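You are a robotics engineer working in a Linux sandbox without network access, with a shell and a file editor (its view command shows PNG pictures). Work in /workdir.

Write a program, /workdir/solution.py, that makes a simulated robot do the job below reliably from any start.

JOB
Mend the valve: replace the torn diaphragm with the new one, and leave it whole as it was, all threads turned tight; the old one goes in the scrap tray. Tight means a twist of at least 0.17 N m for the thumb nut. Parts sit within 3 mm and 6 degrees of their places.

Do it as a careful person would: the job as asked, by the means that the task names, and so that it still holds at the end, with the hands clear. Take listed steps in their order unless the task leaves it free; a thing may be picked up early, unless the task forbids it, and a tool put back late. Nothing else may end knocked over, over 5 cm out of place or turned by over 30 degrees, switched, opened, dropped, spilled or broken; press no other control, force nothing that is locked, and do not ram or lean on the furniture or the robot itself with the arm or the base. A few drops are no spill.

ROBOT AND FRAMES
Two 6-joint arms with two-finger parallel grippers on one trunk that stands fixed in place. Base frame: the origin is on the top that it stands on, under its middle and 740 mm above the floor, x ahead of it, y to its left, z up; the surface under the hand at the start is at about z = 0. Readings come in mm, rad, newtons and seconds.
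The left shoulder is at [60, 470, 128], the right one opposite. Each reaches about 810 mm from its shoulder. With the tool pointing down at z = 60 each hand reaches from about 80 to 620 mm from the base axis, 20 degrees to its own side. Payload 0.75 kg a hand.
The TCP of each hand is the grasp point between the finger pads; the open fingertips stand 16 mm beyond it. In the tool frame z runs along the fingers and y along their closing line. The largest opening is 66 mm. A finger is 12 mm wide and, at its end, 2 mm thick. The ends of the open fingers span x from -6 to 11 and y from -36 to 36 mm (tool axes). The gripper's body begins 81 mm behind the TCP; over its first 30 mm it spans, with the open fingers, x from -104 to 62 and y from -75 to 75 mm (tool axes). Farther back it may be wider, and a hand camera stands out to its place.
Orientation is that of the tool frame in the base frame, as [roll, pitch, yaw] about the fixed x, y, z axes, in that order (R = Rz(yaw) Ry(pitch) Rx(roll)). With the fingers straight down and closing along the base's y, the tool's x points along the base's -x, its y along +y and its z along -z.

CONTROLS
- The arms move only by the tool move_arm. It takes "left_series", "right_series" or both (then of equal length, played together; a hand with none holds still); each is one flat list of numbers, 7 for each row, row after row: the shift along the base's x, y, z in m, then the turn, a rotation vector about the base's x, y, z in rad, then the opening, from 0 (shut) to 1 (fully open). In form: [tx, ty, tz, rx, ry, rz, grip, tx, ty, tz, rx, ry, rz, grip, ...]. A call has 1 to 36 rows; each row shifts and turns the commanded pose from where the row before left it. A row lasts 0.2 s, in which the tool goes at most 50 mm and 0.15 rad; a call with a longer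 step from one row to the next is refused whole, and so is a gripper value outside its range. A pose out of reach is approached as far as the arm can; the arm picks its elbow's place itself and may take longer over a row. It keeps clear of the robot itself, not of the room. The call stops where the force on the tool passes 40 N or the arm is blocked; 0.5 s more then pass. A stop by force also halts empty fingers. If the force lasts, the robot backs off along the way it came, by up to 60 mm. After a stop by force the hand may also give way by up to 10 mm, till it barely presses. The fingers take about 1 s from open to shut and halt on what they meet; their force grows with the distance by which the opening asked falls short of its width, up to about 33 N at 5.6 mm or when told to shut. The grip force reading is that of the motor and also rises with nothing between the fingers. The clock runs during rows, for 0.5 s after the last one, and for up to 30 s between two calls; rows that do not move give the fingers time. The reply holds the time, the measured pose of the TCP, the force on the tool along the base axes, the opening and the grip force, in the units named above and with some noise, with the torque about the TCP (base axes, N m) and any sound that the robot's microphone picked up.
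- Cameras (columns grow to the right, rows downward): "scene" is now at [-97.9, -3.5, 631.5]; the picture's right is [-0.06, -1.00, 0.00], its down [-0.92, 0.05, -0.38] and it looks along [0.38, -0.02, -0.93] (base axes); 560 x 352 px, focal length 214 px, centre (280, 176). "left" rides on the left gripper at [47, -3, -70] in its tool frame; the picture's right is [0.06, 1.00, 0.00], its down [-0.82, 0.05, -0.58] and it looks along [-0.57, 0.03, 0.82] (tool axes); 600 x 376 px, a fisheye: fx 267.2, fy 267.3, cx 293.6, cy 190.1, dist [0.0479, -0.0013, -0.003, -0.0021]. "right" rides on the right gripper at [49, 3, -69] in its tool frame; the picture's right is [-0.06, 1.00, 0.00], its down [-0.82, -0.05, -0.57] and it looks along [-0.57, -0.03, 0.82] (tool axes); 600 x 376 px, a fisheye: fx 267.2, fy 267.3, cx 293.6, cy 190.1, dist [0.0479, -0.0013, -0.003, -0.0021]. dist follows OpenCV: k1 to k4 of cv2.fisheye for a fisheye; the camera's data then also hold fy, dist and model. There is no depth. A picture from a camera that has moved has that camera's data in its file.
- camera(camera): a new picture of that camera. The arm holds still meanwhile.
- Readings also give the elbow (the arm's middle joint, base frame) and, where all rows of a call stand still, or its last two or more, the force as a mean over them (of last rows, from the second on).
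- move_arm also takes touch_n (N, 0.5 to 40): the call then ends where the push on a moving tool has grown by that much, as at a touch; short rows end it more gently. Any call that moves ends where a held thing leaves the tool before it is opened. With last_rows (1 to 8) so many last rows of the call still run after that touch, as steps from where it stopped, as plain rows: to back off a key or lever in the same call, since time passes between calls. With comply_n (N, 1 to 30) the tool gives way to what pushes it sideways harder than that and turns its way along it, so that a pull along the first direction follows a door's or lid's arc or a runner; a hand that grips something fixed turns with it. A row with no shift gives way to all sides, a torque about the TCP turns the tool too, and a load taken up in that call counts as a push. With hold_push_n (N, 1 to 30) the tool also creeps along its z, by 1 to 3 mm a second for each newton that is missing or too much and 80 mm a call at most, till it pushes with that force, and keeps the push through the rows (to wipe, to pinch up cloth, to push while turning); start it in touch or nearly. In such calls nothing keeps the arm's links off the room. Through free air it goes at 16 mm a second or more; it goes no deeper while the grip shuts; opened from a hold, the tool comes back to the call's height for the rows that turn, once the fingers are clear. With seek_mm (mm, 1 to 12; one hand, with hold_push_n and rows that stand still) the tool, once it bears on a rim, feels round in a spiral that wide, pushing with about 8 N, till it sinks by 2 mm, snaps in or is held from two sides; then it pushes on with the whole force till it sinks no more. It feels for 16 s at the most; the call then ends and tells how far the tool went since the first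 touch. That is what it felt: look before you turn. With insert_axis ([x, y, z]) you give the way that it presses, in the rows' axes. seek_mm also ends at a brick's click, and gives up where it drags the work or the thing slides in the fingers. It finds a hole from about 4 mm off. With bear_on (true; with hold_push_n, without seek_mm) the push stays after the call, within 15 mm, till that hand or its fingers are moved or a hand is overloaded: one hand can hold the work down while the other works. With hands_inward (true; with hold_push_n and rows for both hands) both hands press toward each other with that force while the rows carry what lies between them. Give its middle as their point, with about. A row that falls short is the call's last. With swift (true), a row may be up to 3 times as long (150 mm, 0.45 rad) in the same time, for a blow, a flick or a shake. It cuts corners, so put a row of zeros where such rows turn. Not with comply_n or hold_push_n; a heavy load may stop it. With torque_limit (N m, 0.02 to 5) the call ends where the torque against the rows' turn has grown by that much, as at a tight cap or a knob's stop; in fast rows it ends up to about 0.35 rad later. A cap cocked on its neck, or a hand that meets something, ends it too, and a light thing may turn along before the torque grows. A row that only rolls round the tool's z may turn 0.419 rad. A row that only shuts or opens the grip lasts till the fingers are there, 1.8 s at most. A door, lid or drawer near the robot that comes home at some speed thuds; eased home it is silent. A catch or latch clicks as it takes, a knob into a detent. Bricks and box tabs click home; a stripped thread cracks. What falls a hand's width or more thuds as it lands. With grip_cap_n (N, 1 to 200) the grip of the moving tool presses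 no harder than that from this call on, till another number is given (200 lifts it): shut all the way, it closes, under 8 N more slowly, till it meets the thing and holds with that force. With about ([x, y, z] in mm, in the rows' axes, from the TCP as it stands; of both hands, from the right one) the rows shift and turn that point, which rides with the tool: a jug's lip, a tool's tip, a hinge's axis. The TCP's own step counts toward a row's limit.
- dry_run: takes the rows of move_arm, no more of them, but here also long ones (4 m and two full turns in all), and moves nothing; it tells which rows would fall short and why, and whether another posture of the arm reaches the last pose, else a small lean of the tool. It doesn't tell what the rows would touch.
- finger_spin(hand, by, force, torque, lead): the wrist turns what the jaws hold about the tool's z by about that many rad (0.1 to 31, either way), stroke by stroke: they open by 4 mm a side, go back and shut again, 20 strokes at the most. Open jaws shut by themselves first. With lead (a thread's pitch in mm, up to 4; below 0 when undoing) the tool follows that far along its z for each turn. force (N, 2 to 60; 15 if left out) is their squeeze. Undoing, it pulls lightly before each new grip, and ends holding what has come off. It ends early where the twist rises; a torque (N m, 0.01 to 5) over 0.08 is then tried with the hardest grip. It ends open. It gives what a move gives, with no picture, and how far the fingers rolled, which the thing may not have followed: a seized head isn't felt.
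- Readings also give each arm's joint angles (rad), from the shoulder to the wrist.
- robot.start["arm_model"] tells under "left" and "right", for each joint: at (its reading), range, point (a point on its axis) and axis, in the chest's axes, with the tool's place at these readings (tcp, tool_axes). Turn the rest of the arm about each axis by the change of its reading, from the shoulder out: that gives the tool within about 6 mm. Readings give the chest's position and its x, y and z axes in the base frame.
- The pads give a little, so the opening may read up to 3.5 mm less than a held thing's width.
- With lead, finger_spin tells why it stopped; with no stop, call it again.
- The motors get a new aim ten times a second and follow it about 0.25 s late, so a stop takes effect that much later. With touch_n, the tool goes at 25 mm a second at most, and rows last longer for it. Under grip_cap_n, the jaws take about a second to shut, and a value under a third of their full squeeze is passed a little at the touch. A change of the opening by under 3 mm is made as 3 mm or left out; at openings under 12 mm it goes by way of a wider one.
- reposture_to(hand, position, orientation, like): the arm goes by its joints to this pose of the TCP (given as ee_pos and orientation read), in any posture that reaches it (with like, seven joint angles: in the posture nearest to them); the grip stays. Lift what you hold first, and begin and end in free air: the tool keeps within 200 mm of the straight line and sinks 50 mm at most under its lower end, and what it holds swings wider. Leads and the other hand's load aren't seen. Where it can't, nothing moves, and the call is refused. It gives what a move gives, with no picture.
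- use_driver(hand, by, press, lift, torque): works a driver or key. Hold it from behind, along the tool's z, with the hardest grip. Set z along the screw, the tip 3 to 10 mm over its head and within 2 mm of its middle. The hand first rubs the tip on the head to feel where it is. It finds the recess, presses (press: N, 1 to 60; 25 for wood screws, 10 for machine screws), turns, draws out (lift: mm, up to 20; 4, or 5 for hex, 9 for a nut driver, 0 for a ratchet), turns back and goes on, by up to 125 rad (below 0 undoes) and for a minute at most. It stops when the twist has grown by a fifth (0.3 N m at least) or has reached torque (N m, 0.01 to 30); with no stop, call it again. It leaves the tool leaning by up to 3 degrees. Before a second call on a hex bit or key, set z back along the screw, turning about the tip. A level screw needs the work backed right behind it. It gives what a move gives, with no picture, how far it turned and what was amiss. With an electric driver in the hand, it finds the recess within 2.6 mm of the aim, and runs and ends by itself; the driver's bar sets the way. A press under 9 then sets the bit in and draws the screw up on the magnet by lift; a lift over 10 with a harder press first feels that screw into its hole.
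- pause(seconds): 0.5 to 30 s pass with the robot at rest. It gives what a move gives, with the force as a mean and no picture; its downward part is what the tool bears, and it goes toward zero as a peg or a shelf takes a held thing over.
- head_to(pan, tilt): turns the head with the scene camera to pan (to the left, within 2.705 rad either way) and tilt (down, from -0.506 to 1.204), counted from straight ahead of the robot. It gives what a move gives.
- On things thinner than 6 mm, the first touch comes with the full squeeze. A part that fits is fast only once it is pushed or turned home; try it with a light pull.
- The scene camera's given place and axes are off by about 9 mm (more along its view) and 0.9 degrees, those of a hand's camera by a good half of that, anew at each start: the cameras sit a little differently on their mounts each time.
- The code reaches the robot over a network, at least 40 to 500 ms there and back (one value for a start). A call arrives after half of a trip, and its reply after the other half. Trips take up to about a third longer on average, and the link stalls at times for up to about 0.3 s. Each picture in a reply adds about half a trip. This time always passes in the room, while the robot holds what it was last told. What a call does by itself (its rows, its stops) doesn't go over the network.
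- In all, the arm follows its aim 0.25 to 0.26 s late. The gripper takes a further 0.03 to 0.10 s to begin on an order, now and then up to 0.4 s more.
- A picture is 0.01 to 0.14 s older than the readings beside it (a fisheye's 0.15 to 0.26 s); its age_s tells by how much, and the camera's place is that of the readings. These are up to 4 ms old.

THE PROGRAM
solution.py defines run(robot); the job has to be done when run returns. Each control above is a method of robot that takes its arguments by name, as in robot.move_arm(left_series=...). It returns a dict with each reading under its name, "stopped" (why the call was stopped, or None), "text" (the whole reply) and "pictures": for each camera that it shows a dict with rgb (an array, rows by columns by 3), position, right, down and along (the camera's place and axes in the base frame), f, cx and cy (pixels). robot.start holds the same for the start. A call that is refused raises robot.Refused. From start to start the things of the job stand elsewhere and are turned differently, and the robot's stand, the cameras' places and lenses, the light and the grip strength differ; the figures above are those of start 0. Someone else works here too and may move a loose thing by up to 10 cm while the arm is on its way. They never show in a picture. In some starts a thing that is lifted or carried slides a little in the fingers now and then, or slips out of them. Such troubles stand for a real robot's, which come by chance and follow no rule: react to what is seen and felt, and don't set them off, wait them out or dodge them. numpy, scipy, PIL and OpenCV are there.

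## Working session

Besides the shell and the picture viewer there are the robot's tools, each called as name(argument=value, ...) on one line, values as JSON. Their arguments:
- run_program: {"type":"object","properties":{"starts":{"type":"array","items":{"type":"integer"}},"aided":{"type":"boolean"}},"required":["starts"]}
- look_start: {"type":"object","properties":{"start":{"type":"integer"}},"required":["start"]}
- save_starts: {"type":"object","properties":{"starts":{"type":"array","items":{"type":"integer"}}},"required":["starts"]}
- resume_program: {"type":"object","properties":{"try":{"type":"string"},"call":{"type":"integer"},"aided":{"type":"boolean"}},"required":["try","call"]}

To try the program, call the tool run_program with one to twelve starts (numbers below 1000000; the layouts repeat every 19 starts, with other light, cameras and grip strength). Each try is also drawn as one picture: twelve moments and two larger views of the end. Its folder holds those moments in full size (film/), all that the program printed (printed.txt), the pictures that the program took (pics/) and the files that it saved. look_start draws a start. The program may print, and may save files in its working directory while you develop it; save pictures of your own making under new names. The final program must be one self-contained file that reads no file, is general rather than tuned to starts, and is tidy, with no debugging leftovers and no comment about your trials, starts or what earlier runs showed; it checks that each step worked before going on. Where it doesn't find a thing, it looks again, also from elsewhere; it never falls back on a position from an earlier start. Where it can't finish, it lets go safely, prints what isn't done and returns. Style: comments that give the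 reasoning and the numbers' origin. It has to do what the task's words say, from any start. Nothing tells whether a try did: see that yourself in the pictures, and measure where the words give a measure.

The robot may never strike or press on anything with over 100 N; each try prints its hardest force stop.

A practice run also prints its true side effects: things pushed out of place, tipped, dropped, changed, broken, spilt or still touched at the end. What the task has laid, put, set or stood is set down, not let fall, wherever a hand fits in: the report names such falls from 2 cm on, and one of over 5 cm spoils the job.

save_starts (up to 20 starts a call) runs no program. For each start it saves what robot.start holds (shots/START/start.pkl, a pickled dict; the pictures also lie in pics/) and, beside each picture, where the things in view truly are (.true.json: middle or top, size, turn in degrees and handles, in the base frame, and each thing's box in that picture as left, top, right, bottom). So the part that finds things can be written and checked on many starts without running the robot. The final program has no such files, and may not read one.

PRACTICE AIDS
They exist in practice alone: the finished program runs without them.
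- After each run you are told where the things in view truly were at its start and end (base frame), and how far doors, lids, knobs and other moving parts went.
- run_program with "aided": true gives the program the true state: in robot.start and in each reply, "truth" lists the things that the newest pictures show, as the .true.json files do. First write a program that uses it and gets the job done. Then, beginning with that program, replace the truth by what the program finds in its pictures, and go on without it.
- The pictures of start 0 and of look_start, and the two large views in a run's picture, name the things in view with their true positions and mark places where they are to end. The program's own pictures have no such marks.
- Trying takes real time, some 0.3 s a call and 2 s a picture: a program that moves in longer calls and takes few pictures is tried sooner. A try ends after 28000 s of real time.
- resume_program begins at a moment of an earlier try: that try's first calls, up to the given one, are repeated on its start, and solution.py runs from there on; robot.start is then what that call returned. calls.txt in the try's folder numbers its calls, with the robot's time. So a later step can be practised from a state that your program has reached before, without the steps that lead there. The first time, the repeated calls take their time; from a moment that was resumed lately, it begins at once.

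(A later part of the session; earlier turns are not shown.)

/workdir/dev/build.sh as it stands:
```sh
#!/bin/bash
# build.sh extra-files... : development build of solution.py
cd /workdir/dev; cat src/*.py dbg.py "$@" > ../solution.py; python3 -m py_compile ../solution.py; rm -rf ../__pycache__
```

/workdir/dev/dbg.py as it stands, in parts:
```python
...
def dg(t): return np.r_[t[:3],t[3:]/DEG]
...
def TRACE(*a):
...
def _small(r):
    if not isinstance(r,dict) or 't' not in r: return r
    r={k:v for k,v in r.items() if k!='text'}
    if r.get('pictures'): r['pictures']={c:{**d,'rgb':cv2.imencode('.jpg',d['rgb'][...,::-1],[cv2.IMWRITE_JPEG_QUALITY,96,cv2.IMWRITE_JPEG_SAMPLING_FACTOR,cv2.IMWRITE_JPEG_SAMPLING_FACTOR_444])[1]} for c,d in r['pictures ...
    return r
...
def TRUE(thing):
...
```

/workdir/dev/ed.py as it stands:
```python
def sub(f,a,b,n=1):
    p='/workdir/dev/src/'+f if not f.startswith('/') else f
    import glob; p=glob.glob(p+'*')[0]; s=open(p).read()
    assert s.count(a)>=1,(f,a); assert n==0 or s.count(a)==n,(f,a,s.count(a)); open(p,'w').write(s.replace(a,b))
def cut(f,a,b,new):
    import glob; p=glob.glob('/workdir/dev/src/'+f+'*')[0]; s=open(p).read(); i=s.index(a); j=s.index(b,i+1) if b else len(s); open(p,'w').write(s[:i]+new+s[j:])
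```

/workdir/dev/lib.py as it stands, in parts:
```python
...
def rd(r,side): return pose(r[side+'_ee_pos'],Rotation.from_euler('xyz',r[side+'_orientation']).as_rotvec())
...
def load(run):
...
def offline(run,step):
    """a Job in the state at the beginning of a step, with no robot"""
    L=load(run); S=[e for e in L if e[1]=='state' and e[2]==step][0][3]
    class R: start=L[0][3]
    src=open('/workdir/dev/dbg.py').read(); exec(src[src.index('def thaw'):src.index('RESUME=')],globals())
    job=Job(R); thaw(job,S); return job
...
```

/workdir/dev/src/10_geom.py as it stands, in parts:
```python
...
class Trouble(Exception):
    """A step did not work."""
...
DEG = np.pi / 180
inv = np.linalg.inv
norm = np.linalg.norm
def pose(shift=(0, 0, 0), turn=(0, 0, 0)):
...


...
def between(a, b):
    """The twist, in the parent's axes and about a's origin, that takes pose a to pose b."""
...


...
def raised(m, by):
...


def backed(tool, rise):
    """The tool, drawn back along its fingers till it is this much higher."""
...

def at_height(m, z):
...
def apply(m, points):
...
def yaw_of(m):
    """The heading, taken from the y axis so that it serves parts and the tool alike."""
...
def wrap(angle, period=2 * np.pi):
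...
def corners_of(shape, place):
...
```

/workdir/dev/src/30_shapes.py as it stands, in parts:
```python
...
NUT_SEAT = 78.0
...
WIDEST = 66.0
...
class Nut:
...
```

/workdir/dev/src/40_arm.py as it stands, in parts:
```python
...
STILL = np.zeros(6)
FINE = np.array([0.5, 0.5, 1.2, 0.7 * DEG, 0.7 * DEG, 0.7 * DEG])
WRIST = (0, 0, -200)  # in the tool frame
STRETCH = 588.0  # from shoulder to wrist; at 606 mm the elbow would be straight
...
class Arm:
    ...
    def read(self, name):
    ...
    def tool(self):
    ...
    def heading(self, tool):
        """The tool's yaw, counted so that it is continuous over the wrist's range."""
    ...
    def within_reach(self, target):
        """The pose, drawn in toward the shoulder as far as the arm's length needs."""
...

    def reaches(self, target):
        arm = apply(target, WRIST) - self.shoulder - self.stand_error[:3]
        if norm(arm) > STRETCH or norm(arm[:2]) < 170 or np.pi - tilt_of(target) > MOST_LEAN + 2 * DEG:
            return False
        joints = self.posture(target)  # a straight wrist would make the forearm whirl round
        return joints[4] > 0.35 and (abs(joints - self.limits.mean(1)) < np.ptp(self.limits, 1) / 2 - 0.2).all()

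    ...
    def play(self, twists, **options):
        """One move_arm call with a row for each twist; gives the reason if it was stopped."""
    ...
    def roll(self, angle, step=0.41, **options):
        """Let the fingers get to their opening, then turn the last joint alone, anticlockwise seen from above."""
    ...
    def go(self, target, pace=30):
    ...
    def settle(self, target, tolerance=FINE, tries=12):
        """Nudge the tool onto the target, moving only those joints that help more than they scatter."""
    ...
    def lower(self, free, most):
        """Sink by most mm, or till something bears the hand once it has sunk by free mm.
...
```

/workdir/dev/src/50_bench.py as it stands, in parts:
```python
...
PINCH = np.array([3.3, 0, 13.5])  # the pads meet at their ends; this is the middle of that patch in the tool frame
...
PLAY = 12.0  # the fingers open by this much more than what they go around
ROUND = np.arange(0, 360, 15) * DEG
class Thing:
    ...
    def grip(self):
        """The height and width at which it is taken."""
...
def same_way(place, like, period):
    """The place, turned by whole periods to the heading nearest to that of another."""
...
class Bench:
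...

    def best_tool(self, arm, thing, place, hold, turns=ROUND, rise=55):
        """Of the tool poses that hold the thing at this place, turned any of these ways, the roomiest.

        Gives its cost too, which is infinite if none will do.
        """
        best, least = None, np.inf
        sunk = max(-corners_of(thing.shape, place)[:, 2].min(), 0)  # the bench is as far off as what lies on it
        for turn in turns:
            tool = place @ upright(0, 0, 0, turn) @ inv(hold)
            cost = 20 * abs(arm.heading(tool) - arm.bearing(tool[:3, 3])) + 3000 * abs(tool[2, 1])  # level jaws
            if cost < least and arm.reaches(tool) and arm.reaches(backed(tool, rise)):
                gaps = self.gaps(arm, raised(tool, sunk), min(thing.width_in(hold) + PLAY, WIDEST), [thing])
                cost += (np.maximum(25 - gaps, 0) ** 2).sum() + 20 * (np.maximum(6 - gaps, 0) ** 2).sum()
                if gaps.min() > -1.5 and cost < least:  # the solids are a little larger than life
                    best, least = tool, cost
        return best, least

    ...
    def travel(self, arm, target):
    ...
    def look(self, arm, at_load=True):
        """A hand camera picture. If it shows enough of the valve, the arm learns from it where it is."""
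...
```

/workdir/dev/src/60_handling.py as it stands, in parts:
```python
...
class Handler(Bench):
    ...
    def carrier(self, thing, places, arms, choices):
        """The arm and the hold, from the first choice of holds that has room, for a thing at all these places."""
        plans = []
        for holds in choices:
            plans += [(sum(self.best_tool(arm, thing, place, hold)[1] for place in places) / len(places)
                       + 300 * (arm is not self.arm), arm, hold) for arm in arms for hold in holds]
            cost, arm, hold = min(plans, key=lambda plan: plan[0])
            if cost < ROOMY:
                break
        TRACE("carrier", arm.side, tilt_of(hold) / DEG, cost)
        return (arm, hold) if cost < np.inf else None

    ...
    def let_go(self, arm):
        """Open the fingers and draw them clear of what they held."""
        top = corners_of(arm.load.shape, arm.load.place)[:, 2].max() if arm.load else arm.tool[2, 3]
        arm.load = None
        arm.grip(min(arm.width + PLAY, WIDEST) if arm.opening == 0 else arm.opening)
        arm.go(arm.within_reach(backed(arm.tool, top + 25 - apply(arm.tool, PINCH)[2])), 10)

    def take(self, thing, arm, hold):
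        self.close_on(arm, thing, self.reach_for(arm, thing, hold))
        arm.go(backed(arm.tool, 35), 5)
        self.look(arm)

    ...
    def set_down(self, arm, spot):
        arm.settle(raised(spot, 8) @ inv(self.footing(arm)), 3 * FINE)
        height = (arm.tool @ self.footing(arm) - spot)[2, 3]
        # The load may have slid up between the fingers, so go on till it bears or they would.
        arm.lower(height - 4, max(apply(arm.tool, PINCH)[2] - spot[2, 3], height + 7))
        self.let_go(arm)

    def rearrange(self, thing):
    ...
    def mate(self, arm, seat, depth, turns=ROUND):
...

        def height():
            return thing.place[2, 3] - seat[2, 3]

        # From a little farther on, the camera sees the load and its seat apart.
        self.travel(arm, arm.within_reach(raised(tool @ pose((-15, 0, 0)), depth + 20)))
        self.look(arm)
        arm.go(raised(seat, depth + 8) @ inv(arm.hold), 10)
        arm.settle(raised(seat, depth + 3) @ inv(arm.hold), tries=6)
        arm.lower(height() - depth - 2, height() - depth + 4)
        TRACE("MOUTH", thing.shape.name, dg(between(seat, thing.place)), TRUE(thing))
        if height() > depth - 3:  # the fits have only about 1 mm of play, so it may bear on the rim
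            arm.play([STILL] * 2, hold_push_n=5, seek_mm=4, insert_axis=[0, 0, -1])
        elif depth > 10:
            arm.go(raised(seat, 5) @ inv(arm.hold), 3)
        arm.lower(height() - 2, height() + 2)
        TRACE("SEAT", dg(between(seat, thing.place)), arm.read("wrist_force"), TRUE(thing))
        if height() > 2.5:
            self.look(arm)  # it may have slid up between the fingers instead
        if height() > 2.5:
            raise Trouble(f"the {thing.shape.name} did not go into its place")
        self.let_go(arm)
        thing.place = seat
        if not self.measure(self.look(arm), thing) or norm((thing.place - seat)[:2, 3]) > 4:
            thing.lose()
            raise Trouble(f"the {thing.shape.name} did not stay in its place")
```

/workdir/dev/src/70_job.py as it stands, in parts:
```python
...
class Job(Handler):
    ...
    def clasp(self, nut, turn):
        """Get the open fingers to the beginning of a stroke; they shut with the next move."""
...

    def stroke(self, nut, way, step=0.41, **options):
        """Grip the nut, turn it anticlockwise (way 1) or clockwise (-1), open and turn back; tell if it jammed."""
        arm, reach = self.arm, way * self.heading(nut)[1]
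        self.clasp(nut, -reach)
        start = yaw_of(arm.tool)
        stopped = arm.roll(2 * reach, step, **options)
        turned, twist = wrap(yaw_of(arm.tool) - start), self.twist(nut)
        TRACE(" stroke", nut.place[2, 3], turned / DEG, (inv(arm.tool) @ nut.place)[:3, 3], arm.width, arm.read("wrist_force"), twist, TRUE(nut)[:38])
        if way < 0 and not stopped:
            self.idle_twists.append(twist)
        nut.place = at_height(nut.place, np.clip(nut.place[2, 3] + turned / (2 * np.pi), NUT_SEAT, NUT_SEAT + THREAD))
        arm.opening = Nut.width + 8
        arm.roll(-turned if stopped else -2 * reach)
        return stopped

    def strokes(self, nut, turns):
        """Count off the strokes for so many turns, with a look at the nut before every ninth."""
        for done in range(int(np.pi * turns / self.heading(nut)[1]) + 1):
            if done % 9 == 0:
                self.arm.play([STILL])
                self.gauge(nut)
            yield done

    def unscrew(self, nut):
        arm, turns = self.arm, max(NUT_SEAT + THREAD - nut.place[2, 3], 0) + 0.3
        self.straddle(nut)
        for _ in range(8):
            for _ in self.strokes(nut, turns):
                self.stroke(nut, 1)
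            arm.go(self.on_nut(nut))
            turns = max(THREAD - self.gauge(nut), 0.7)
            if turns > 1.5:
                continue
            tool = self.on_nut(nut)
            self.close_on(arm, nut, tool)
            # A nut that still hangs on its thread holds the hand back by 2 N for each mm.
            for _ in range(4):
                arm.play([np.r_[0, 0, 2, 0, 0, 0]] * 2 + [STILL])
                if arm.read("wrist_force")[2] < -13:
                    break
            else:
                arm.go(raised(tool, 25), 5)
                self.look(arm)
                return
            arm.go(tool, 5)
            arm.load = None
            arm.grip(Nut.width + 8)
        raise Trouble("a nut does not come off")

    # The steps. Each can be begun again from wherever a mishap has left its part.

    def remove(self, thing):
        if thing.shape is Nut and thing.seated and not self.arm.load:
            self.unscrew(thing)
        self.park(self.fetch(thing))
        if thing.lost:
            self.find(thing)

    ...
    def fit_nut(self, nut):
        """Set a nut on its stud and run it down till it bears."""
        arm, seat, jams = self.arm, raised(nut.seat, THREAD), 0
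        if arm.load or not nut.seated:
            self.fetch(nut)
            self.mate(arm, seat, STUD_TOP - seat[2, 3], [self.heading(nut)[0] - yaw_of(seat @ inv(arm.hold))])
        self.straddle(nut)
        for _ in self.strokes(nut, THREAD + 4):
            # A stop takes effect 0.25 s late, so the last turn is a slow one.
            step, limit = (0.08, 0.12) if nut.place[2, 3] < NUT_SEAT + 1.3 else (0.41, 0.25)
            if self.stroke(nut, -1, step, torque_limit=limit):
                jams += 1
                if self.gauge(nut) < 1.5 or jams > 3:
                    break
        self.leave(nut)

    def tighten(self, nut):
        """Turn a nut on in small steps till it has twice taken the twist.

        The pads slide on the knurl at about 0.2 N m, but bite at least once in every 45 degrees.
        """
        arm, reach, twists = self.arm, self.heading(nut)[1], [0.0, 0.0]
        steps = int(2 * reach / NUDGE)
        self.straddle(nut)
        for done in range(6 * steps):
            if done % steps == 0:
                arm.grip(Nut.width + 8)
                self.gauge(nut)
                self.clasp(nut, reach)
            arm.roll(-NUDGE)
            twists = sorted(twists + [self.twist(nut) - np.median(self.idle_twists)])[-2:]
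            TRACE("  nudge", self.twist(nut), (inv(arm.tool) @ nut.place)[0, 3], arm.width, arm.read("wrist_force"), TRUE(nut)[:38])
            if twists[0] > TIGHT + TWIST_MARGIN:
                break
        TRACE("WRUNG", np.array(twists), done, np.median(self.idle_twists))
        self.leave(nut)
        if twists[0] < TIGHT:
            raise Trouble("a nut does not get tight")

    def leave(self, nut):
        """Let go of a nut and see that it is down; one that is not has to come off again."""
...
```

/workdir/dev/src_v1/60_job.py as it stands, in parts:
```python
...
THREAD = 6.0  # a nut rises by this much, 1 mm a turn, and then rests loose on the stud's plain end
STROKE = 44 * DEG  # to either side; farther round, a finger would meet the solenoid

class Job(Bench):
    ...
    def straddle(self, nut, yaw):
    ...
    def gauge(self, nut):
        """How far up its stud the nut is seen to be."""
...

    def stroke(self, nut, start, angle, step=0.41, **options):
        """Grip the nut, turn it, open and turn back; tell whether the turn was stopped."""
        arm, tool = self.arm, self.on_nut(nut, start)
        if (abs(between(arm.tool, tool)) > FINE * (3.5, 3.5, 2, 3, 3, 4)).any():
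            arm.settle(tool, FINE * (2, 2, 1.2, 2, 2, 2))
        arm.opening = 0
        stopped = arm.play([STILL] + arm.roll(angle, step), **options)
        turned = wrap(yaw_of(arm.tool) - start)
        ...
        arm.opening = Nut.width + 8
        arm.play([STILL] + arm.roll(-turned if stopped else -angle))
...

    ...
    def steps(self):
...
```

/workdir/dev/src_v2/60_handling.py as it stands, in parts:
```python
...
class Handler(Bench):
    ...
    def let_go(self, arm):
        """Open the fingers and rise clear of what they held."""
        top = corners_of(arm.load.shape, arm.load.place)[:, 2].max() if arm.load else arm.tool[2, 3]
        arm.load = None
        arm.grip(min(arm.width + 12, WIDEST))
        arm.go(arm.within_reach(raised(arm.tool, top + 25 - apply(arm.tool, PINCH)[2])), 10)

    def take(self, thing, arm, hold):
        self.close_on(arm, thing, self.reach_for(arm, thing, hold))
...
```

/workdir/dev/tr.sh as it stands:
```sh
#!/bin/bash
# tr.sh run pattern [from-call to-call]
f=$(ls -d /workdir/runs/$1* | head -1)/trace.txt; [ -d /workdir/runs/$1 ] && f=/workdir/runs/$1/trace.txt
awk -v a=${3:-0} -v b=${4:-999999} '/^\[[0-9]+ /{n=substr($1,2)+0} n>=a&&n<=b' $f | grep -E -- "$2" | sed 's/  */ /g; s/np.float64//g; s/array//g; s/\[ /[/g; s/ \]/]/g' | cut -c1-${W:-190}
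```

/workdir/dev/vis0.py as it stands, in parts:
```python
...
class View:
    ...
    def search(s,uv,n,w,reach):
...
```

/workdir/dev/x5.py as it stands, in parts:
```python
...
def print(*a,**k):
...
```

run_program(starts=[13,15,16,17,18,30], aided=true)

```text
start 13: the program ran to its end; ended at 2347 s after 1652 calls; force stops 0; side effects: none; picture: runs/029_start13/film.png
truly, at the start (base frame, mm): new diaphragm middle [271.0, -164.0, 12.0], turned 29.0 degrees; valve bonnet middle [160.0, 100.0, 106.0], turned -90.0 degrees; thumb nut middle [118.0, 142.0, 85.0], turned -90.0 degrees; thumb nut middle [202.0, 142.0, 85.0], turned -90.0 degrees; thumb nut middle [118.0, 58.0, 85.0], turned -90.0 degrees; thumb nut middle [202.0, 58.0, 85.0], turned -90.0 degrees; scrap tray top [108.0, -133.0, 4.0], turned 15.0 degrees; leaflet middle [383.0, 248.0, 133.0], turned -96.0 degrees; scrap tray middle [108.0, -133.0, 11.0], turned 15.0 degrees
truly, at the end (base frame, mm): valve bonnet middle [160.0, 101.0, 106.0], turned -89.0 degrees; thumb nut middle [118.0, 142.0, 86.0], turned -35.0 degrees; thumb nut middle [202.0, 142.0, 86.0], turned 58.0 degrees; thumb nut middle [118.0, 58.0, 86.0], turned 147.0 degrees; thumb nut middle [202.0, 58.0, 86.0], turned 152.0 degrees; torn diaphragm middle [107.0, -138.0, 16.0], turned 3.0 degrees; scrap tray top [107.0, -131.0, 4.0], turned 16.0 degrees; leaflet middle [383.0, 248.0, 133.0], turned -96.0 degrees
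Trying again: the fingers came off a nut.
Trying again: the thumb nut did not stay in its place.
Trying again: a nut does not get tight.
ALL DONE

start 15: the program ran to its end; ended at 2283 s after 1497 calls; force stops 0; side effects: none; picture: runs/029_start15/film.png
truly, at the start (base frame, mm): new diaphragm middle [366.0, 129.0, 12.0], turned 38.0 degrees; valve bonnet middle [260.0, 100.0, 106.0], turned -90.0 degrees; thumb nut middle [218.0, 142.0, 85.0], turned -90.0 degrees; thumb nut middle [302.0, 142.0, 85.0], turned -90.0 degrees; thumb nut middle [218.0, 58.0, 85.0], turned -90.0 degrees; thumb nut middle [302.0, 58.0, 85.0], turned -90.0 degrees; scrap tray top [220.0, -136.0, 4.0], turned 79.0 degrees; scrap tray middle [220.0, -136.0, 11.0], turned 79.0 degrees; leaflet middle [540.0, 164.0, 133.0], turned -86.0 degrees
truly, at the end (base frame, mm): valve bonnet middle [260.0, 100.0, 106.0], turned -91.0 degrees; thumb nut middle [218.0, 142.0, 86.0], turned 68.0 degrees; thumb nut middle [302.0, 142.0, 86.0], turned -137.0 degrees; thumb nut middle [218.0, 58.0, 86.0], turned 40.0 degrees; thumb nut middle [302.0, 58.0, 86.0], turned 97.0 degrees; torn diaphragm middle [218.0, -132.0, 16.0], turned 49.0 degrees; scrap tray top [220.0, -135.0, 4.0], turned 79.0 degrees; leaflet middle [540.0, 164.0, 133.0], turned -86.0 degrees
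Trying again: the bonnet is not where it was.
ALL DONE

start 16: the program ran to its end; ended at 2377 s after 1455 calls; force stops 0; side effects: none; picture: runs/029_start16/film.png
truly, at the start (base frame, mm): new diaphragm middle [325.0, 127.0, 12.0], turned 158.0 degrees; valve bonnet middle [210.0, 150.0, 106.0], turned -90.0 degrees; thumb nut middle [168.0, 192.0, 85.0], turned -90.0 degrees; thumb nut middle [252.0, 192.0, 85.0], turned -90.0 degrees; thumb nut middle [168.0, 108.0, 85.0], turned -90.0 degrees; thumb nut middle [252.0, 108.0, 85.0], turned -90.0 degrees; scrap tray top [180.0, -180.0, 4.0], turned -90.0 degrees; leaflet middle [490.0, 182.0, 133.0], turned -89.0 degrees; scrap tray middle [180.0, -180.0, 11.0], turned -90.0 degrees
truly, at the end (base frame, mm): valve bonnet middle [209.0, 151.0, 106.0], turned -90.0 degrees; thumb nut middle [168.0, 192.0, 86.0], turned 55.0 degrees; thumb nut middle [252.0, 192.0, 86.0], turned 55.0 degrees; thumb nut middle [168.0, 108.0, 86.0], turned 10.0 degrees; thumb nut middle [252.0, 108.0, 86.0], turned 103.0 degrees; torn diaphragm middle [178.0, -185.0, 16.0], turned -78.0 degrees; scrap tray top [180.0, -180.0, 4.0], turned -90.0 degrees; leaflet middle [490.0, 182.0, 133.0], turned -89.0 degrees
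Trying again: the hand could not bring the torn diaphragm to its place as it held it.
Trying again: the thumb nut slipped out of the fingers.
ALL DONE

start 17: the program ran to its end; ended at 2169 s after 1436 calls; force stops 1, the hardest at 44 N; side effects: none; picture: runs/029_start17/film.png
truly, at the start (base frame, mm): new diaphragm middle [266.0, -46.0, 12.0], turned -142.0 degrees; valve bonnet middle [210.0, 150.0, 106.0], turned -90.0 degrees; thumb nut middle [168.0, 192.0, 85.0], turned -90.0 degrees; thumb nut middle [252.0, 192.0, 85.0], turned -90.0 degrees; thumb nut middle [168.0, 108.0, 85.0], turned -90.0 degrees; thumb nut middle [252.0, 108.0, 85.0], turned -90.0 degrees; scrap tray top [180.0, -180.0, 4.0], turned -90.0 degrees; leaflet middle [474.0, 274.0, 133.0], turned -93.0 degrees; scrap tray middle [180.0, -180.0, 11.0], turned -90.0 degrees
truly, at the end (base frame, mm): valve bonnet middle [209.0, 150.0, 106.0], turned -90.0 degrees; thumb nut middle [168.0, 192.0, 86.0], turned 9.0 degrees; thumb nut middle [252.0, 192.0, 86.0], turned -170.0 degrees; thumb nut middle [168.0, 108.0, 86.0], turned -75.0 degrees; thumb nut middle [252.0, 108.0, 86.0], turned -33.0 degrees; torn diaphragm middle [182.0, -182.0, 16.0], turned 126.0 degrees; scrap tray top [180.0, -180.0, 4.0], turned -90.0 degrees; leaflet middle [474.0, 274.0, 133.0], turned -93.0 degrees
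Trying again: the fingers came off a nut.
Trying again: the thumb nut slipped out of the fingers.
Trying again: the fingers came off a nut.
ALL DONE

start 18: the program ran to its end; ended at 1963 s after 1361 calls; force stops 0; side effects: none; picture: runs/029_start18/film.png
truly, at the start (base frame, mm): new diaphragm middle [154.0, -58.0, 12.0], turned -20.0 degrees; valve bonnet middle [210.0, 150.0, 106.0], turned -90.0 degrees; thumb nut middle [168.0, 192.0, 85.0], turned -90.0 degrees; thumb nut middle [252.0, 192.0, 85.0], turned -90.0 degrees; thumb nut middle [168.0, 108.0, 85.0], turned -90.0 degrees; thumb nut middle [252.0, 108.0, 85.0], turned -90.0 degrees; scrap tray top [180.0, -180.0, 4.0], turned -90.0 degrees; leaflet middle [466.0, 85.0, 133.0], turned -82.0 degrees; scrap tray middle [180.0, -180.0, 11.0], turned -90.0 degrees
truly, at the end (base frame, mm): valve bonnet middle [211.0, 150.0, 106.0], turned -90.0 degrees; thumb nut middle [168.0, 192.0, 86.0], turned 56.0 degrees; thumb nut middle [252.0, 192.0, 86.0], turned 55.0 degrees; thumb nut middle [168.0, 108.0, 86.0], turned 57.0 degrees; thumb nut middle [252.0, 108.0, 86.0], turned -42.0 degrees; torn diaphragm middle [179.0, -168.0, 16.0], turned -15.0 degrees; scrap tray top [176.0, -167.0, 4.0], turned -90.0 degrees
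Trying again: the hand could not bring the torn diaphragm to its place as it held it.
Trying again: the hand could not bring the torn diaphragm to its place as it held it.
Trying again: the new diaphragm is not where it was.
ALL DONE

start 30: the program ran to its end; ended at 2163 s after 1437 calls; force stops 0; side effects: none; picture: runs/029_start30/film.png
truly, at the start (base frame, mm): new diaphragm middle [384.0, 24.0, 12.0], turned 97.0 degrees; valve bonnet middle [260.0, 100.0, 106.0], turned -90.0 degrees; thumb nut middle [218.0, 142.0, 85.0], turned -90.0 degrees; thumb nut middle [302.0, 142.0, 85.0], turned -90.0 degrees; thumb nut middle [218.0, 58.0, 85.0], turned -90.0 degrees; thumb nut middle [302.0, 58.0, 85.0], turned -90.0 degrees; scrap tray top [197.0, -118.0, 4.0], turned 83.0 degrees; scrap tray middle [197.0, -118.0, 11.0], turned 83.0 degrees; leaflet middle [556.0, 108.0, 133.0], turned -90.0 degrees
truly, at the end (base frame, mm): valve bonnet middle [260.0, 100.0, 106.0], turned -90.0 degrees; thumb nut middle [218.0, 142.0, 86.0], turned 36.0 degrees; thumb nut middle [302.0, 142.0, 86.0], turned -34.0 degrees; thumb nut middle [218.0, 58.0, 86.0], turned 60.0 degrees; thumb nut middle [302.0, 58.0, 86.0], turned 31.0 degrees; torn diaphragm middle [197.0, -114.0, 16.0], turned 54.0 degrees; scrap tray top [198.0, -116.0, 4.0], turned 83.0 degrees
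Trying again: the new diaphragm is not where it was.
ALL DONE
```

```bash
cd /workdir/dev; python3 dr.py 029; ls -la ../runs/029*/log.pkl | awk '{print $5}' | tr '\n' ' '
```

```text
029_start13!433 the fingers came off a nut !945 the thumb nut did not stay in its place |x[66,0.79,0,0.53] FOUND true t65 @112 68 90 err 0 !1576 a nut does not get tight 
029_start15!809 the bonnet is not where it was |x[0,0.89,121,0.14] FOUND true t0 @329 424 36 err 6 
029_start16!641 the hand could not bring the torn diaphrag 
 870 DROP thumb |x[0,0.93,180,0.71] FOUND true t0 @100 128 8 err 1 
029_start17!121 the fingers came off a nut 
 149 DROP thumb |x[0,0.96,180,0.73] FOUND true t0 @252 192 92 err 1 !175 the fingers came off a nut 
029_start18!615 the hand could not bring the torn diaphrag !639 the hand could not bring the torn diaphrag !679 the new diaphragm is not where it was |x[0,0.94,140,0.13] FOUND true t0 @242 -63 12 err 1 
029_start30!673 the new diaphragm is not where it was |x[0,0.97,140,0.13] 
38673953 38005762 38519298 38435198 38403764 38512164 
```

```bash
cd /workdir/dev; cp -r src src_v3; W=150 ./tr.sh 029_start13 'stroke|gauge|TROUBLE|reply' 418 437; echo; W=150 ./tr.sh 029_start17 'stroke|gauge|TROUBLE|reply|closed' 108 180
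```

```text
[424 609s] gauge [-1.42 0.49 8.74] [0.12 -0.3 6.52] 0.985 TRUE [202 58 91] yaw -100.0 tilt 0 mine [200.6 58.5 94.2]
[427 613s] stroke 84.521 61.211 [3.02 0.44 27.2] 23.5 [1.9 -5.6 -4.] 0.007 TRUE [201 58 94] yaw -38.0 tilt 0 mi
[429 617s] stroke 84.0 60.686 [3.52 0.81 28.24] 23.0 [0.9 -3.1 -2.6] -0.019 TRUE [202 59 95] yaw 13.0 tilt 1 min
[431 620s] stroke 84.0 60.798 [2.89 0.93 26.83] 23.3 [1. -5.9 -3.5] 0.018 TRUE [202 59 94] yaw 76.0 tilt 1 min
[433 624s] TROUBLE the fingers came off a nut

[108 177s] stroke 83.126 86.701 [2.11 0.47 21.5] 22.3 [5.3 -6.8 -8.4] -0.036 TRUE [252 192 91] yaw 66.0 tilt 0 min
[110 181s] stroke 83.367 86.93 [1.86 0.49 21.78] 22.3 [5.4 -7.2 -4.7] -0.027 TRUE [252 192 91] yaw 156.0 tilt 0 mi
[112 184s] stroke 83.609 87.153 [1.37 0.56 21.09] 22.3 [4.4 -6.3 -6.4] -0.01 TRUE [252 192 91] yaw -114.0 tilt 0 m
[116 191s] stroke 83.851 88.046 [1.59 1.34 28.24] 22.3 [0.2 1.4 -1.9] -0.011 TRUE [251 192 96] yaw -24.0 tilt 0 mi
[121 198s] reply move_arm {'stopped': 'stopped in row 5 (left hand): the force on the tool passed its limit at 44 N (the readings are from after the s
[121 198s] TROUBLE the fingers came off a nut
[126 204s] gauge [-0.2 0.06 6.] [0.08 -0.01 5.92] 0.897 TRUE [252 192 91] yaw -121.0 tilt 0 mine [251.1 192.8 91.5]
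[130 207s] gauge [0.08 -0.01 5.92] [0.27 0.31 6.9] 0.971 TRUE [252 192 91] yaw -121.0 tilt 0 mine [251.3 192.7 91.4]
[133 212s] stroke 84.904 87.606 [2.4 0.92 23.7] 23.3 [1.1 -1.1 4.2] -0.006 TRUE [252 192 92] yaw -34.0 tilt 0 mi
[135 216s] stroke 84.0 87.736 [2.1 0.65 25.01] 23.5 [1. -1.4 1.3] 0.033 TRUE [252 192 92] yaw 55.0 tilt 0 min
[138 220s] gauge [0.27 0.31 6.] [0.07 0.3 6.62] 0.985 TRUE [252 192 92] yaw 56.0 tilt 0 mine [251.5 193. 91.5]
[144 227s] closed thumb nut 23.3 [0.3 -2. -0.5] [-0.3 -0.71 -0.77 -0.15 -0.21 0.09]
[149 233s] reply move_arm {'stopped': 'stopped in row 4 (left hand): the held thing left the tool; the commanded pose is now the measured one'}
[149 233s] TROUBLE the thumb nut slipped out of the fingers
[169 276s] gauge [0.09 0.18 6.31] [-0.1 -0.1 5.81] 0.897 TRUE [252 192 92] yaw 74.0 tilt 0 mine [251.3 192.9 91.8]
[173 279s] gauge [-0.1 -0.1 5.81] [0.03 0.03 6.27] 0.956 TRUE [252 192 92] yaw 74.0 tilt 0 mine [251.2 192.6 91.3]
[175 284s] reply move_arm {'stopped': 'stopped in row 5 (left hand): the held thing left the tool; the commanded pose is now the measured one'}
[175 284s] TROUBLE the fingers came off a nut
[180 290s] gauge [0.03 0.03 6.27] [0.06 -0.01 5.63] 0.912 TRUE [252 192 91] yaw 26.0 tilt 0 mine [251.3 192.8 91.8]
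```

```bash
cd /workdir/dev && cat > raw.py <<'EOF'
from lib import *
L=load(sys.argv[1]); R=[tuple(map(int,a.split('-'))) for a in sys.argv[2:]]
for e in L:
    if e[1]=='move_arm' and any(a<=e[0]<=b for a,b in R):
        s='left' if 'left_series' in e[2] else 'right'; r=e[3]; rows=np.reshape(e[2][s+'_series'],(-1,7)); T=rd(r,s)
        t=min([t for t in r.get('truth',[]) if 'centre' in t],key=lambda t:norm(t['centre']-apply(T,PINCH)),default=None)
        f=lambda a,n=1:' '.join(f'{x:.{n}f}' for x in a)
        print(e[0],len(rows),'cmd',f(rows[:,:3].sum(0)*1e3),f(rows[:,3:6].sum(0)/DEG,0),'| at',f(T[:3,3]),'ax',f(T[:2,2]/DEG),'yaw',round(yaw_of(T)/DEG),'w',r[s+'_width'],'F',f(r[s+'_wrist_force'],0),'|',t and f(t['centre']+[t['yaw'],t['tilt']],0))
EOF
python3 raw.py 029_start17 109-122 172-175; python3 raw.py 029_start13 425-434
```

```text
109 5 cmd 0.0 0.0 0.0 -1 2 -88 | at 253.4 194.2 104.9 ax -0.3 2.2 yaw -177 w 31.3 F 1 -2 -0 | 252 192 91 66 0
110 5 cmd 0.0 0.0 0.0 1 -2 88 | at 255.4 194.0 105.1 ax -0.3 2.0 yaw -90 w 22.3 F 5 -7 -5 | 252 192 91 156 0
111 5 cmd 0.0 0.0 0.0 -1 2 -88 | at 254.2 194.8 104.7 ax -0.2 2.3 yaw -177 w 31.3 F 2 -2 -0 | 252 192 91 156 0
112 5 cmd 0.0 0.0 0.0 1 -2 88 | at 255.4 194.3 104.7 ax -0.3 2.5 yaw -90 w 22.3 F 4 -6 -6 | 252 192 91 -114 0
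113 5 cmd 0.0 0.0 0.0 -1 2 -88 | at 253.7 194.3 104.2 ax -0.2 2.2 yaw -177 w 31.3 F 2 -2 0 | 252 192 91 -114 0
114 2 cmd -1.3 -1.2 3.1 -0 -0 -1 | at 253.1 193.7 105.6 ax -0.1 1.9 yaw -178 w 31.3 F 1 -2 -1 | 252 192 91 -114 0
115 2 cmd 3.1 -1.5 4.0 -0 -0 1 | at 253.2 193.3 107.2 ax -0.1 2.0 yaw -178 w 31.3 F -0 1 -2 | 252 192 91 -114 0
116 5 cmd 0.0 0.0 0.0 -0 -0 88 | at 254.6 194.2 112.1 ax -0.2 2.2 yaw -90 w 22.3 F 0 1 -2 | 251 192 96 -24 0
117 5 cmd 0.0 0.0 0.0 0 0 -88 | at 256.2 192.0 111.3 ax 0.2 1.4 yaw -177 w 31.3 F 2 -3 -0 | 252 192 92 -61 0
118 2 cmd -4.4 2.0 -6.2 0 0 -0 | at 252.5 194.6 105.6 ax -0.1 1.6 yaw -178 w 31.3 F 1 -2 0 | 252 192 92 -61 0
119 2 cmd 2.9 -1.2 4.2 -0 -0 0 | at 252.5 195.7 105.9 ax -0.1 2.0 yaw -177 w 31.3 F -1 0 -2 | 252 192 92 -61 0
120 2 cmd 0.0 -2.7 1.9 -0 -0 -1 | at 253.4 193.2 108.4 ax 0.1 1.5 yaw -178 w 31.3 F -1 1 -1 | 252 192 92 -61 0
121 5 cmd 0.0 0.0 0.0 -1 0 88 | at 259.2 210.4 109.3 ax -0.6 4.3 yaw -94 w 0.0 F 0 1 0 | 252 192 91 -121 0
122 2 cmd 0.0 0.0 0.0 0 0 0 | at 259.2 210.5 109.3 ax -0.6 4.3 yaw -94 w 12.1 F 0 1 0 | 252 192 91 -121 0
172 1 cmd 0.0 0.0 0.0 0 0 0 | at 252.1 193.9 106.6 ax 0.1 2.1 yaw -134 w 30.9 F 1 -1 1 | 252 192 92 74 0
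174 7 cmd 1.0 -0.5 5.7 -0 -1 -44 | at 252.8 193.9 107.1 ax 1.2 1.5 yaw -177 w 30.9 F 1 -2 0 | 252 192 92 74 0
175 5 cmd 0.0 0.0 0.0 -3 -2 88 | at 259.7 211.6 107.8 ax 2.3 4.6 yaw -89 w 0.0 F -1 0 -1 | 252 192 91 26 0
425 5 cmd 2.7 -2.0 -5.5 -2 -0 -31 | at 197.9 54.0 112.8 ax -1.8 -2.7 yaw 120 w 31.2 F 0 -2 0 | 202 58 91 -100 0
426 2 cmd -1.8 2.8 -3.3 1 -2 -0 | at 196.6 56.5 109.8 ax -0.3 -1.7 yaw 119 w 31.2 F 1 -2 -1 | 202 58 91 -100 0
427 4 cmd 0.0 0.0 0.0 1 3 62 | at 196.3 55.8 112.6 ax 0.1 -1.5 yaw -180 w 23.5 F 2 -6 -4 | 201 58 94 -38 0
428 4 cmd 0.0 0.0 0.0 -1 -3 -62 | at 195.8 57.2 109.8 ax 0.1 -1.2 yaw 119 w 30.7 F 0 -3 -0 | 202 58 92 -47 0
429 4 cmd 0.0 0.0 0.0 1 3 62 | at 195.8 56.1 113.1 ax 0.1 -1.3 yaw 180 w 23.0 F 1 -3 -3 | 202 59 95 13 1
430 4 cmd 0.0 0.0 0.0 -1 -3 -62 | at 196.0 56.6 109.5 ax 0.1 -1.5 yaw 119 w 31.0 F 1 -3 -0 | 202 58 92 17 0
431 4 cmd 0.0 0.0 0.0 1 3 62 | at 196.4 56.3 111.7 ax 0.2 -1.5 yaw 180 w 23.3 F 1 -6 -4 | 202 59 94 76 1
432 4 cmd 0.0 0.0 0.0 -1 -3 -62 | at 196.0 57.0 109.5 ax 0.1 -1.3 yaw 119 w 31.2 F 2 -4 0 | 202 58 92 58 0
433 4 cmd 0.0 0.0 0.0 1 3 62 | at 188.2 56.6 109.7 ax -0.3 -0.9 yaw 178 w 22.3 F -3 -2 1 | 202 58 92 61 0
434 2 cmd 0.0 0.0 0.0 0 0 0 | at 194.6 59.1 110.6 ax -0.2 -0.7 yaw -180 w 34.3 F 0 2 -0 | 202 58 92 63 0
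```

```bash
cd /workdir/dev && W=190 ./tr.sh 029_start13 '.' 924 945 | grep -v lower; python3 raw.py 029_start13 934-944;  W=120 ./tr.sh 029_start13 'WRUNG|STEP 1[1-8]'; W=140 ./tr.sh 029_start13 'gauge|reply' 1000 1120
```

```text
[930 1330s] MOUTH thumb nut [2.17 1.52 6.9 0.55 0.19 0.5] TRUE [120 59 98] yaw 127.0 tilt 1 mine [120.3 59.4 98.4]
[931 1338s] reply move_arm {'the left tool went since the first touch': [-9.1, 3.2, 0.2]}
[942 1349s] SEAT [-5.38 6.5 -5.12 2.57 0.44 0.19] [0. -1.8 14.2] TRUE [115 65 98] yaw 114.0 tilt 16 mine [112.8 64.1 86.4]
[945 1352s] measure thumb nut [-7.82 13.36 -1.09 0.01 -0.04 0.] 0.266 [103.32 76.97 82.91] TRUE [112 68 90] yaw 151.0 tilt 65 mine [118.1 57.9 91.5]
[945 1352s] TROUBLE the thumb nut did not stay in its place
[801 1111s] === STEP 11 screw on nut 1 cpu 26.091
[901 1294s] === STEP 12 screw on nut 2 cpu 28.318
[1091 1604s] === STEP 13 screw on nut 3 cpu 46.207
[1239 1828s] === STEP 14 screw on nut 4 cpu 49.939
[1346 1999s] === STEP 15 tighten nut 1 cpu 52.332
[1360 2017s] WRUNG [0.24 0.25] 3 0.025
[1363 2020s] === STEP 16 tighten nut 2 cpu 52.696
[1573 2246s] WRUNG [0.06 0.07] 167 0.025
[1608 2284s] WRUNG [0.25 0.31] 19 0.025
[1611 2287s] === STEP 17 tighten nut 3 cpu 55.354
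[1626 2309s] WRUNG [0.28 0.35] 3 0.025
[1629 2313s] === STEP 18 tighten nut 4 cpu 55.882
[1646 2336s] WRUNG [0.26 0.31] 4 0.025
[1025 1488s] gauge [-0.46 -0.75 6.56] [-0.41 -0.69 6.35] 0.985 TRUE [118 58 92] yaw 157.0 tilt 0 mine [117.6 57.2 92.1]
[1029 1492s] gauge [-0.41 -0.69 6.35] [-0.94 -0.69 6.68] 1.0 TRUE [118 58 92] yaw 157.0 tilt 0 mine [117.7 57.2 91.9]
[1053 1537s] gauge [-0.94 -0.69 4.13] [-0.48 -0.35 3.83] 1.0 TRUE [118 58 89] yaw 116.0 tilt 0 mine [117.2 57.2 89.6]
[1083 1588s] gauge [-0.48 -0.35 1.73] [-0.1 0.05 1.44] 1.0 TRUE [118 58 87] yaw 125.0 tilt 0 mine [117.6 57.6 87.2]
[1086 1599s] reply move_arm {'stopped': 'stopped in row 19 (left hand): the torque grew by the amount asked; the commanded pose is now the m
[1088 1601s] gauge [-0.1 0.05 1.] [0.03 0.06 0.81] 1.0 TRUE [118 58 87] yaw 3.0 tilt 0 mine [118. 58. 86.5]
[1091 1604s] gauge [0.03 0.06 0.81] [-0.1 0.55 0.14] 0.941 TRUE [118 58 87] yaw 3.0 tilt 0 mine [118.1 58. 86.3]
```

```bash
cd /workdir/dev && cat > when.py <<'EOF'
from lib import *
for run in sys.argv[2:]:
  last=None
  for e in load(run):
    if isinstance(e[-1],dict) and e[-1].get('truth'):
        for t in e[-1]['truth']:
            if sys.argv[1] in t['name'] and 'centre' in t:
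                if last is not None and norm(np.subtract(t['centre'],last))>0.5: print(run,e[0],e[1],last,t['centre'],[[int(x) for x in e[-1][s+'_ee_pos']] for s in('left','right')])
                last=t['centre']
EOF
python3 when.py tray 029_start18 029_start13 029_start30 024_start13; W=170 ./tr.sh 029_start18 'carrier|travel|TROUBLE|hold|measure|spot' 596 672 | sed 's/TRUE.*//'
```

```text
024_start13 237 move_arm [108.0, -133.0, 11.0] [109.0, -139.0, 11.0] [[117, 53, 186], [291, -479, 330]]
[599 829s] hold torn diaphragm [-5.6 -0.03 1.25 0.03 -21.11 -0.22] 0.804 [3.5 -0.04 26.68] 
[600 829s] travel left [242.12 399.46 46.87] -15.163 heights [135, 135, 47]
[605 837s] hold torn diaphragm [0.11 -0.16 -0.29 -0.08 0.05 -0.8] 0.935 [3.61 -0.19 26.38] 
[615 848s] measure torn diaphragm [0.56 0.47 -0.41 0.53 0.45 0.] 1.0 [234.46 402.84 -0.41] 
[615 848s] TROUBLE the hand could not bring the torn diaphragm to its place as it held it
[618 851s] spot scrap tray [175.21 -190.98 -4.61]
[618 851s] carrier left 156.0 554.935
[618 851s] travel left [234.37 418.23 55.27] -89.665 heights [97, 97, 55]
[622 858s] measure torn diaphragm [0.03 0.89 -1.06 0.86 0. -0.] 0.861 [234.49 403.74 -1.47] 
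[626 864s] hold torn diaphragm [-0.54 -0.08 -1.96 0.08 -1.42 -0.21] 0.75 [9.15 -0.07 24.2] 
[627 864s] travel left [279.61 340.79 45.9] -59.716 heights [59, 59, 46]
[630 866s] hold torn diaphragm [0.01 -0.06 0. 0.34 -0.41 -0.31] 0.822 [9.17 -0.13 24.2] 
[639 877s] measure torn diaphragm [0.59 -0.07 -1.27 0.78 0.55 0.] 0.933 [275.94 340.06 -1.27] 
[639 877s] TROUBLE the hand could not bring the torn diaphragm to its place as it held it
[642 880s] spot scrap tray [175.23 -191.01 -4.65]
[642 880s] carrier left 156.0 550.528
[642 880s] travel left [271.9 354.91 54.4] -74.756 heights [99, 99, 54]
[646 885s] measure torn diaphragm [0.34 0.37 -0.17 1.06 0.11 -0.] 0.859 [276.28 340.43 -1.44] 
[652 893s] hold torn diaphragm [-1.05 -0.35 -1.2 -0.83 -0.31 0.49] 0.775 [7.08 -0.22 23.5] 
[652 893s] travel left [175.28 -187.9 63.34] -74.61 heights [133, 133, 63]
[657 902s] hold torn diaphragm [-0.2 -0.07 -0.24 -0.09 -0.72 0.16] 0.675 [6.88 -0.3 23.26] 
[657 902s] measure scrap tray [-2.85 -0. -0.06 -0.18 0.03 -0.25] 1.0 [172.38 -191.01 -0.06] 
```

```bash
cd /workdir/dev && W=220 ./tr.sh 029_start18 'offset|spot|hold torn|lower' 0 675 | grep -E 'offset|spot|hold|^\[66' ; W=220 ./tr.sh 029_start16 'hold torn|carrier' 600 645; python3 - <<'EOF'
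from lib import *
f=open('/workdir/runs/029_start18/log.pkl','rb'); S={}; p=0
while True:
    try: e=pickle.load(f)
    except EOFError: break
    S.setdefault(e[1],[]).append(f.tell()-p); p=f.tell()
print(e[0],{k:(len(v),int(np.mean(v))) for k,v in S.items()})
EOF
```

```text
[10 15s] spot new diaphragm [147.58 -67.44 -1.7]
[10 15s] spot scrap tray [175.12 -190.93 -4.46]
[42 64s] offset [6.68 8.18 0.]
[589 815s] spot scrap tray [175.19 -190.96 -4.62]
[599 829s] hold torn diaphragm [-5.6 -0.03 1.25 0.03 -21.11 -0.22] 0.804 [3.5 -0.04 26.68] TRUE [201 164 110] yaw -91.0 tilt 22 mine [200.4 164.7 109.6]
[605 837s] hold torn diaphragm [0.11 -0.16 -0.29 -0.08 0.05 -0.8] 0.935 [3.61 -0.19 26.38] TRUE [247 408 33] yaw -44.0 tilt 1 mine [246.2 408.4 32.2]
[618 851s] spot scrap tray [175.21 -190.98 -4.61]
[626 864s] hold torn diaphragm [-0.54 -0.08 -1.96 0.08 -1.42 -0.21] 0.75 [9.15 -0.07 24.2] TRUE [241 426 46] yaw -45.0 tilt 0 mine [239.3 427.7 44.1]
[630 866s] hold torn diaphragm [0.01 -0.06 0. 0.34 -0.41 -0.31] 0.822 [9.17 -0.13 24.2] TRUE [290 347 34] yaw -15.0 tilt 1 mine [288.8 348.5 34.3]
[642 880s] spot scrap tray [175.23 -191.01 -4.65]
[652 893s] hold torn diaphragm [-1.05 -0.35 -1.2 -0.83 -0.31 0.49] 0.775 [7.08 -0.22 23.5] TRUE [281 363 47] yaw -14.0 tilt 0 mine [278.6 365.1 45.1]
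[657 902s] hold torn diaphragm [-0.2 -0.07 -0.24 -0.09 -0.72 0.16] 0.675 [6.88 -0.3 23.26] TRUE [184 -184 51] yaw -15.0 tilt 1 mine [182. -182.9 51.3]
[660 905s] lower 5.704 -0.7 [173.57 -187.72]
[661 906s] lower 8.972 -1.5 [173.43 -186.71]
[662 907s] lower 8.964 -0.7 [173.42 -186.7]
[663 908s] lower 10.483 1.5 [173.35 -187.61]
[664 909s] lower 10.381 1.1 [173.34 -187.4]
[665 910s] lower 10.381 0.7 [173.34 -187.4]
[666 911s] lower 10.38 3.8 [173.35 -187.51]
[667 912s] lower 10.79 3.9 [173.55 -188.3]
[668 913s] lower 10.79 4.8 [173.55 -188.3]
[669 914s] lower 10.994 7.4 [173.57 -188.81]
[675 919s] spot new diaphragm [147.7 -67.43 -1.64]
[604 1016s] carrier left 156.0 1106.878
[614 1034s] hold torn diaphragm [-4.46 -0.61 1.41 -0.33 -23.74 -0.47] 0.885 [3.96 -0.59 25.06] TRUE [201 165 111] yaw -92.0 tilt 25 mine [200.2 165.2 110.3]
[620 1043s] hold torn diaphragm [-0.46 0.25 0.56 -0.16 -0.29 -0.66] 0.941 [3.5 -0.34 25.63] TRUE [120 -36 34] yaw -89.0 tilt 1 mine [120.3 -36.2 33.8]
[644 1071s] carrier right 180.0 632.619
550 {'start': (1, 277524), 'state': (6, 8055), 'move_arm': (493, 2510), 'head_to': (2, 2064), 'camera': (55, 667744), 'view': (44, 2500)}
```

```bash
cd /workdir/dev && cat > e1.py <<'EOF'
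from ed import *
sub('/workdir/dev/dbg.py',"or 't' not in r: return r","or 'job' in r: return r")
sub('60','''        arm.go(backed(arm.tool, 35), 5)
''','''        arm.go((raised if thing.seated else backed)(arm.tool, 35), 5)  # a stray part may lie under something
''')
cut('60','''        """Open the fingers and draw them clear''','''    def take(''','''        """Open the fingers and rise clear of what they held."""
        top = corners_of(arm.load.shape, arm.load.place)[:, 2].max() if arm.load else arm.tool[2, 3]
        away, arm.load = raised if arm.load else backed, None
        arm.grip(arm.opening or min(arm.width + PLAY, WIDEST))
        arm.go(arm.within_reach(away(arm.tool, top + 25 - apply(arm.tool, PINCH)[2])), 10)

''')
sub('40','''    def reaches(self, target):''','''    def reaches(self, target, spare=0):''')
sub('40','if norm(arm) > STRETCH or norm(arm[:2]) < 170 or','if norm(arm) > STRETCH - spare or norm(arm[:2]) < 170 or')
sub('50','turns=ROUND, rise=55):','turns=ROUND, rise=55, spare=0):')
sub('50','''            if cost < least and arm.reaches(tool) and arm.reaches(backed(tool, rise)):''','''            if cost < least and arm.reaches(tool, spare) and arm.reaches(raised(tool, rise), spare):''')
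cut('60','''            plans += [(sum(''','''            cost, arm, hold = min''','''            for arm, hold in itertools.product(arms, holds):  # 12 mm of reach to spare, as no grip is quite as planned
                costs = [self.best_tool(arm, thing, place, hold, spare=12)[1] for place in places]
                plans.append((np.mean(costs) + 300 * (arm is not self.arm), arm, hold))
''')
cut('60','''        def height():''','''        self.let_go(arm)
        thing.place = seat''','''        def height():
            return thing.place[2, 3] - seat[2, 3]

        def check_aim():
            if norm((thing.place - seat)[:2, 3]) > 5.5:
                raise Trouble(f"the {thing.shape.name} is beside its place")

        # From a little farther on, the camera sees the load and its seat apart.
        self.travel(arm, arm.within_reach(raised(tool @ pose((-15, 0, 0)), depth + 20)))
        self.look(arm)
        arm.go(raised(seat, depth + 8) @ inv(arm.hold), 10)
        arm.settle(raised(seat, depth + 3) @ inv(arm.hold), tries=6)
        arm.settle(raised(seat, depth + 3) @ inv(arm.hold), 2.5 * FINE)
        arm.lower(height() - depth - 2, height() - depth + 4)
        TRACE("MOUTH", thing.shape.name, dg(between(seat, thing.place)), TRUE(thing))
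        if height() > depth - 3:  # the fits have only about 1 mm of play, so it may bear on the rim
            arm.play([STILL] * 2, hold_push_n=5, seek_mm=4, insert_axis=[0, 0, -1])
        elif depth > 10:
            arm.go(raised(seat, 5) @ inv(arm.hold), 3)
        check_aim()
        arm.lower(height() - 2, height() + 2)
        TRACE("SEAT", dg(between(seat, thing.place)), arm.read("wrist_force"), TRUE(thing))
        if height() > 2.5:
            self.look(arm)  # it may have slid up between the fingers instead
        check_aim()
        if height() > 2.5:
            raise Trouble(f"the {thing.shape.name} did not go into its place")
''')
cut('70','''    def stroke(self''','''    # The steps. Each''','''    def stroke(self, nut, way, step=0.41, **options):
        """Grip the nut and turn it anticlockwise (way 1) or clockwise (-1); give how far, and whether it jammed."""
        arm, reach = self.arm, way * self.heading(nut)[1]
        self.clasp(nut, -reach)
        start = yaw_of(arm.tool)
        stopped = arm.roll(2 * reach, step, **options)
        turned, twist = wrap(yaw_of(arm.tool) - start), self.twist(nut)
        TRACE(" stroke", nut.place[2, 3], turned / DEG, (inv(arm.tool) @ nut.place)[:3, 3], arm.width, arm.read("wrist_force"), twist, TRUE(nut)[:38])
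        if way < 0 and not stopped:
            self.idle_twists.append(twist)
        nut.place = at_height(nut.place, np.clip(nut.place[2, 3] + turned / (2 * np.pi), NUT_SEAT, NUT_SEAT + THREAD))
        return turned if stopped else 2 * reach, stopped

    def back_stroke(self, turned):
        self.arm.opening = Nut.width + 8
        self.arm.roll(-turned)

    def strokes(self, nut):
        """Count off the strokes for the whole thread and four turns more, with a look before every eighth."""
        for done in range(int(np.pi * (THREAD + 4) / self.heading(nut)[1])):
            if done % 8 == 0:
                self.arm.play([STILL])
                self.gauge(nut)
            yield done

    def comes_off(self, nut):
        """Pull lightly at the gripped nut, and lift it off its stud if it is free."""
        arm, rows = self.arm, 0
        hold = inv(arm.tool) @ same_way(nut.place, arm.tool, 0)
        for more in (4, 2, 2):  # a thread holds the hand back by 2 N for each mm
            arm.play([2 * UP] * more + [STILL])
            rows += more
            TRACE("  pull", arm.read("wrist_force"), (arm.tool @ hold)[2, 3])
            if arm.read("wrist_force")[2] < -12:
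                arm.play([-rows * UP] * 2)
                return False
        arm.load, arm.hold = nut, pose((0, -hold[1, 3], 0)) @ hold
        arm.play([3 * UP] * 3 + [STILL])
        self.look(arm)
        return True

    def unscrew(self, nut):
        """Turn a nut off its stud. Gripped anew, a loose one jams, so each of the last strokes ends with a pull."""
        self.straddle(nut)
        for done in self.strokes(nut):
            if done == 0 and nut.place[2, 3] > NEARLY_OFF:
                self.clasp(nut, 0)
                self.arm.grip(0)
                if self.comes_off(nut):
                    return
                self.back_stroke(0)
            turned, _ = self.stroke(nut, 1)
            if nut.place[2, 3] > NEARLY_OFF and self.comes_off(nut):
                return
            self.back_stroke(turned)
        raise Trouble("a nut does not come off")

''')
sub('70','''STROKE = 44''','''NEARLY_OFF = NUT_SEAT + THREAD - 1.2  # pictures give a nut's height to 1 mm
STROKE = 44''')
sub('40','''FINE = np''','''UP = np.eye(6)[2]
FINE = np''')
cut('70','''        for _ in self.strokes(nut, THREAD + 4):''','''        self.leave(nut)''','''        for _ in self.strokes(nut):
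            # A stop takes effect 0.25 s late, so the last turn is a slow one.
            step, limit = (0.08, 0.12) if nut.place[2, 3] < NUT_SEAT + 1.3 else (0.41, 0.25)
            turned, jammed = self.stroke(nut, -1, step, torque_limit=limit)
            self.back_stroke(turned)
            jams += bool(jammed)
            if jammed and (self.gauge(nut) < 1.5 or jams > 3):
                break
''')
sub('70','range(6 * steps)','range(12 * steps)')
EOF
python3 e1.py; ./build.sh x4.py; sed -n '/def mate/,$p' src/60_handling.py | tail -8; grep -h SEAT ../runs/029*/trace.txt ../runs/023*/trace.txt | python3 -c "
import sys,re,numpy as np
print(np.sort([np.hypot(*[float(x) for x in re.search(r'SEAT \[(.*?)\]',l)[1].split()[:2]]) for l in sys.stdin]).round(1)[-12:])"
```

```text
            raise Trouble(f"the {thing.shape.name} did not go into its place")
        self.let_go(arm)
        thing.place = seat
        if not self.measure(self.look(arm), thing) or norm((thing.place - seat)[:2, 3]) > 4:
            thing.lose()
            raise Trouble(f"the {thing.shape.name} did not stay in its place")


[ 1.9  2.   2.1  2.1  2.1  2.2  2.2  2.2  2.4  2.4  8.4 15.6]
```

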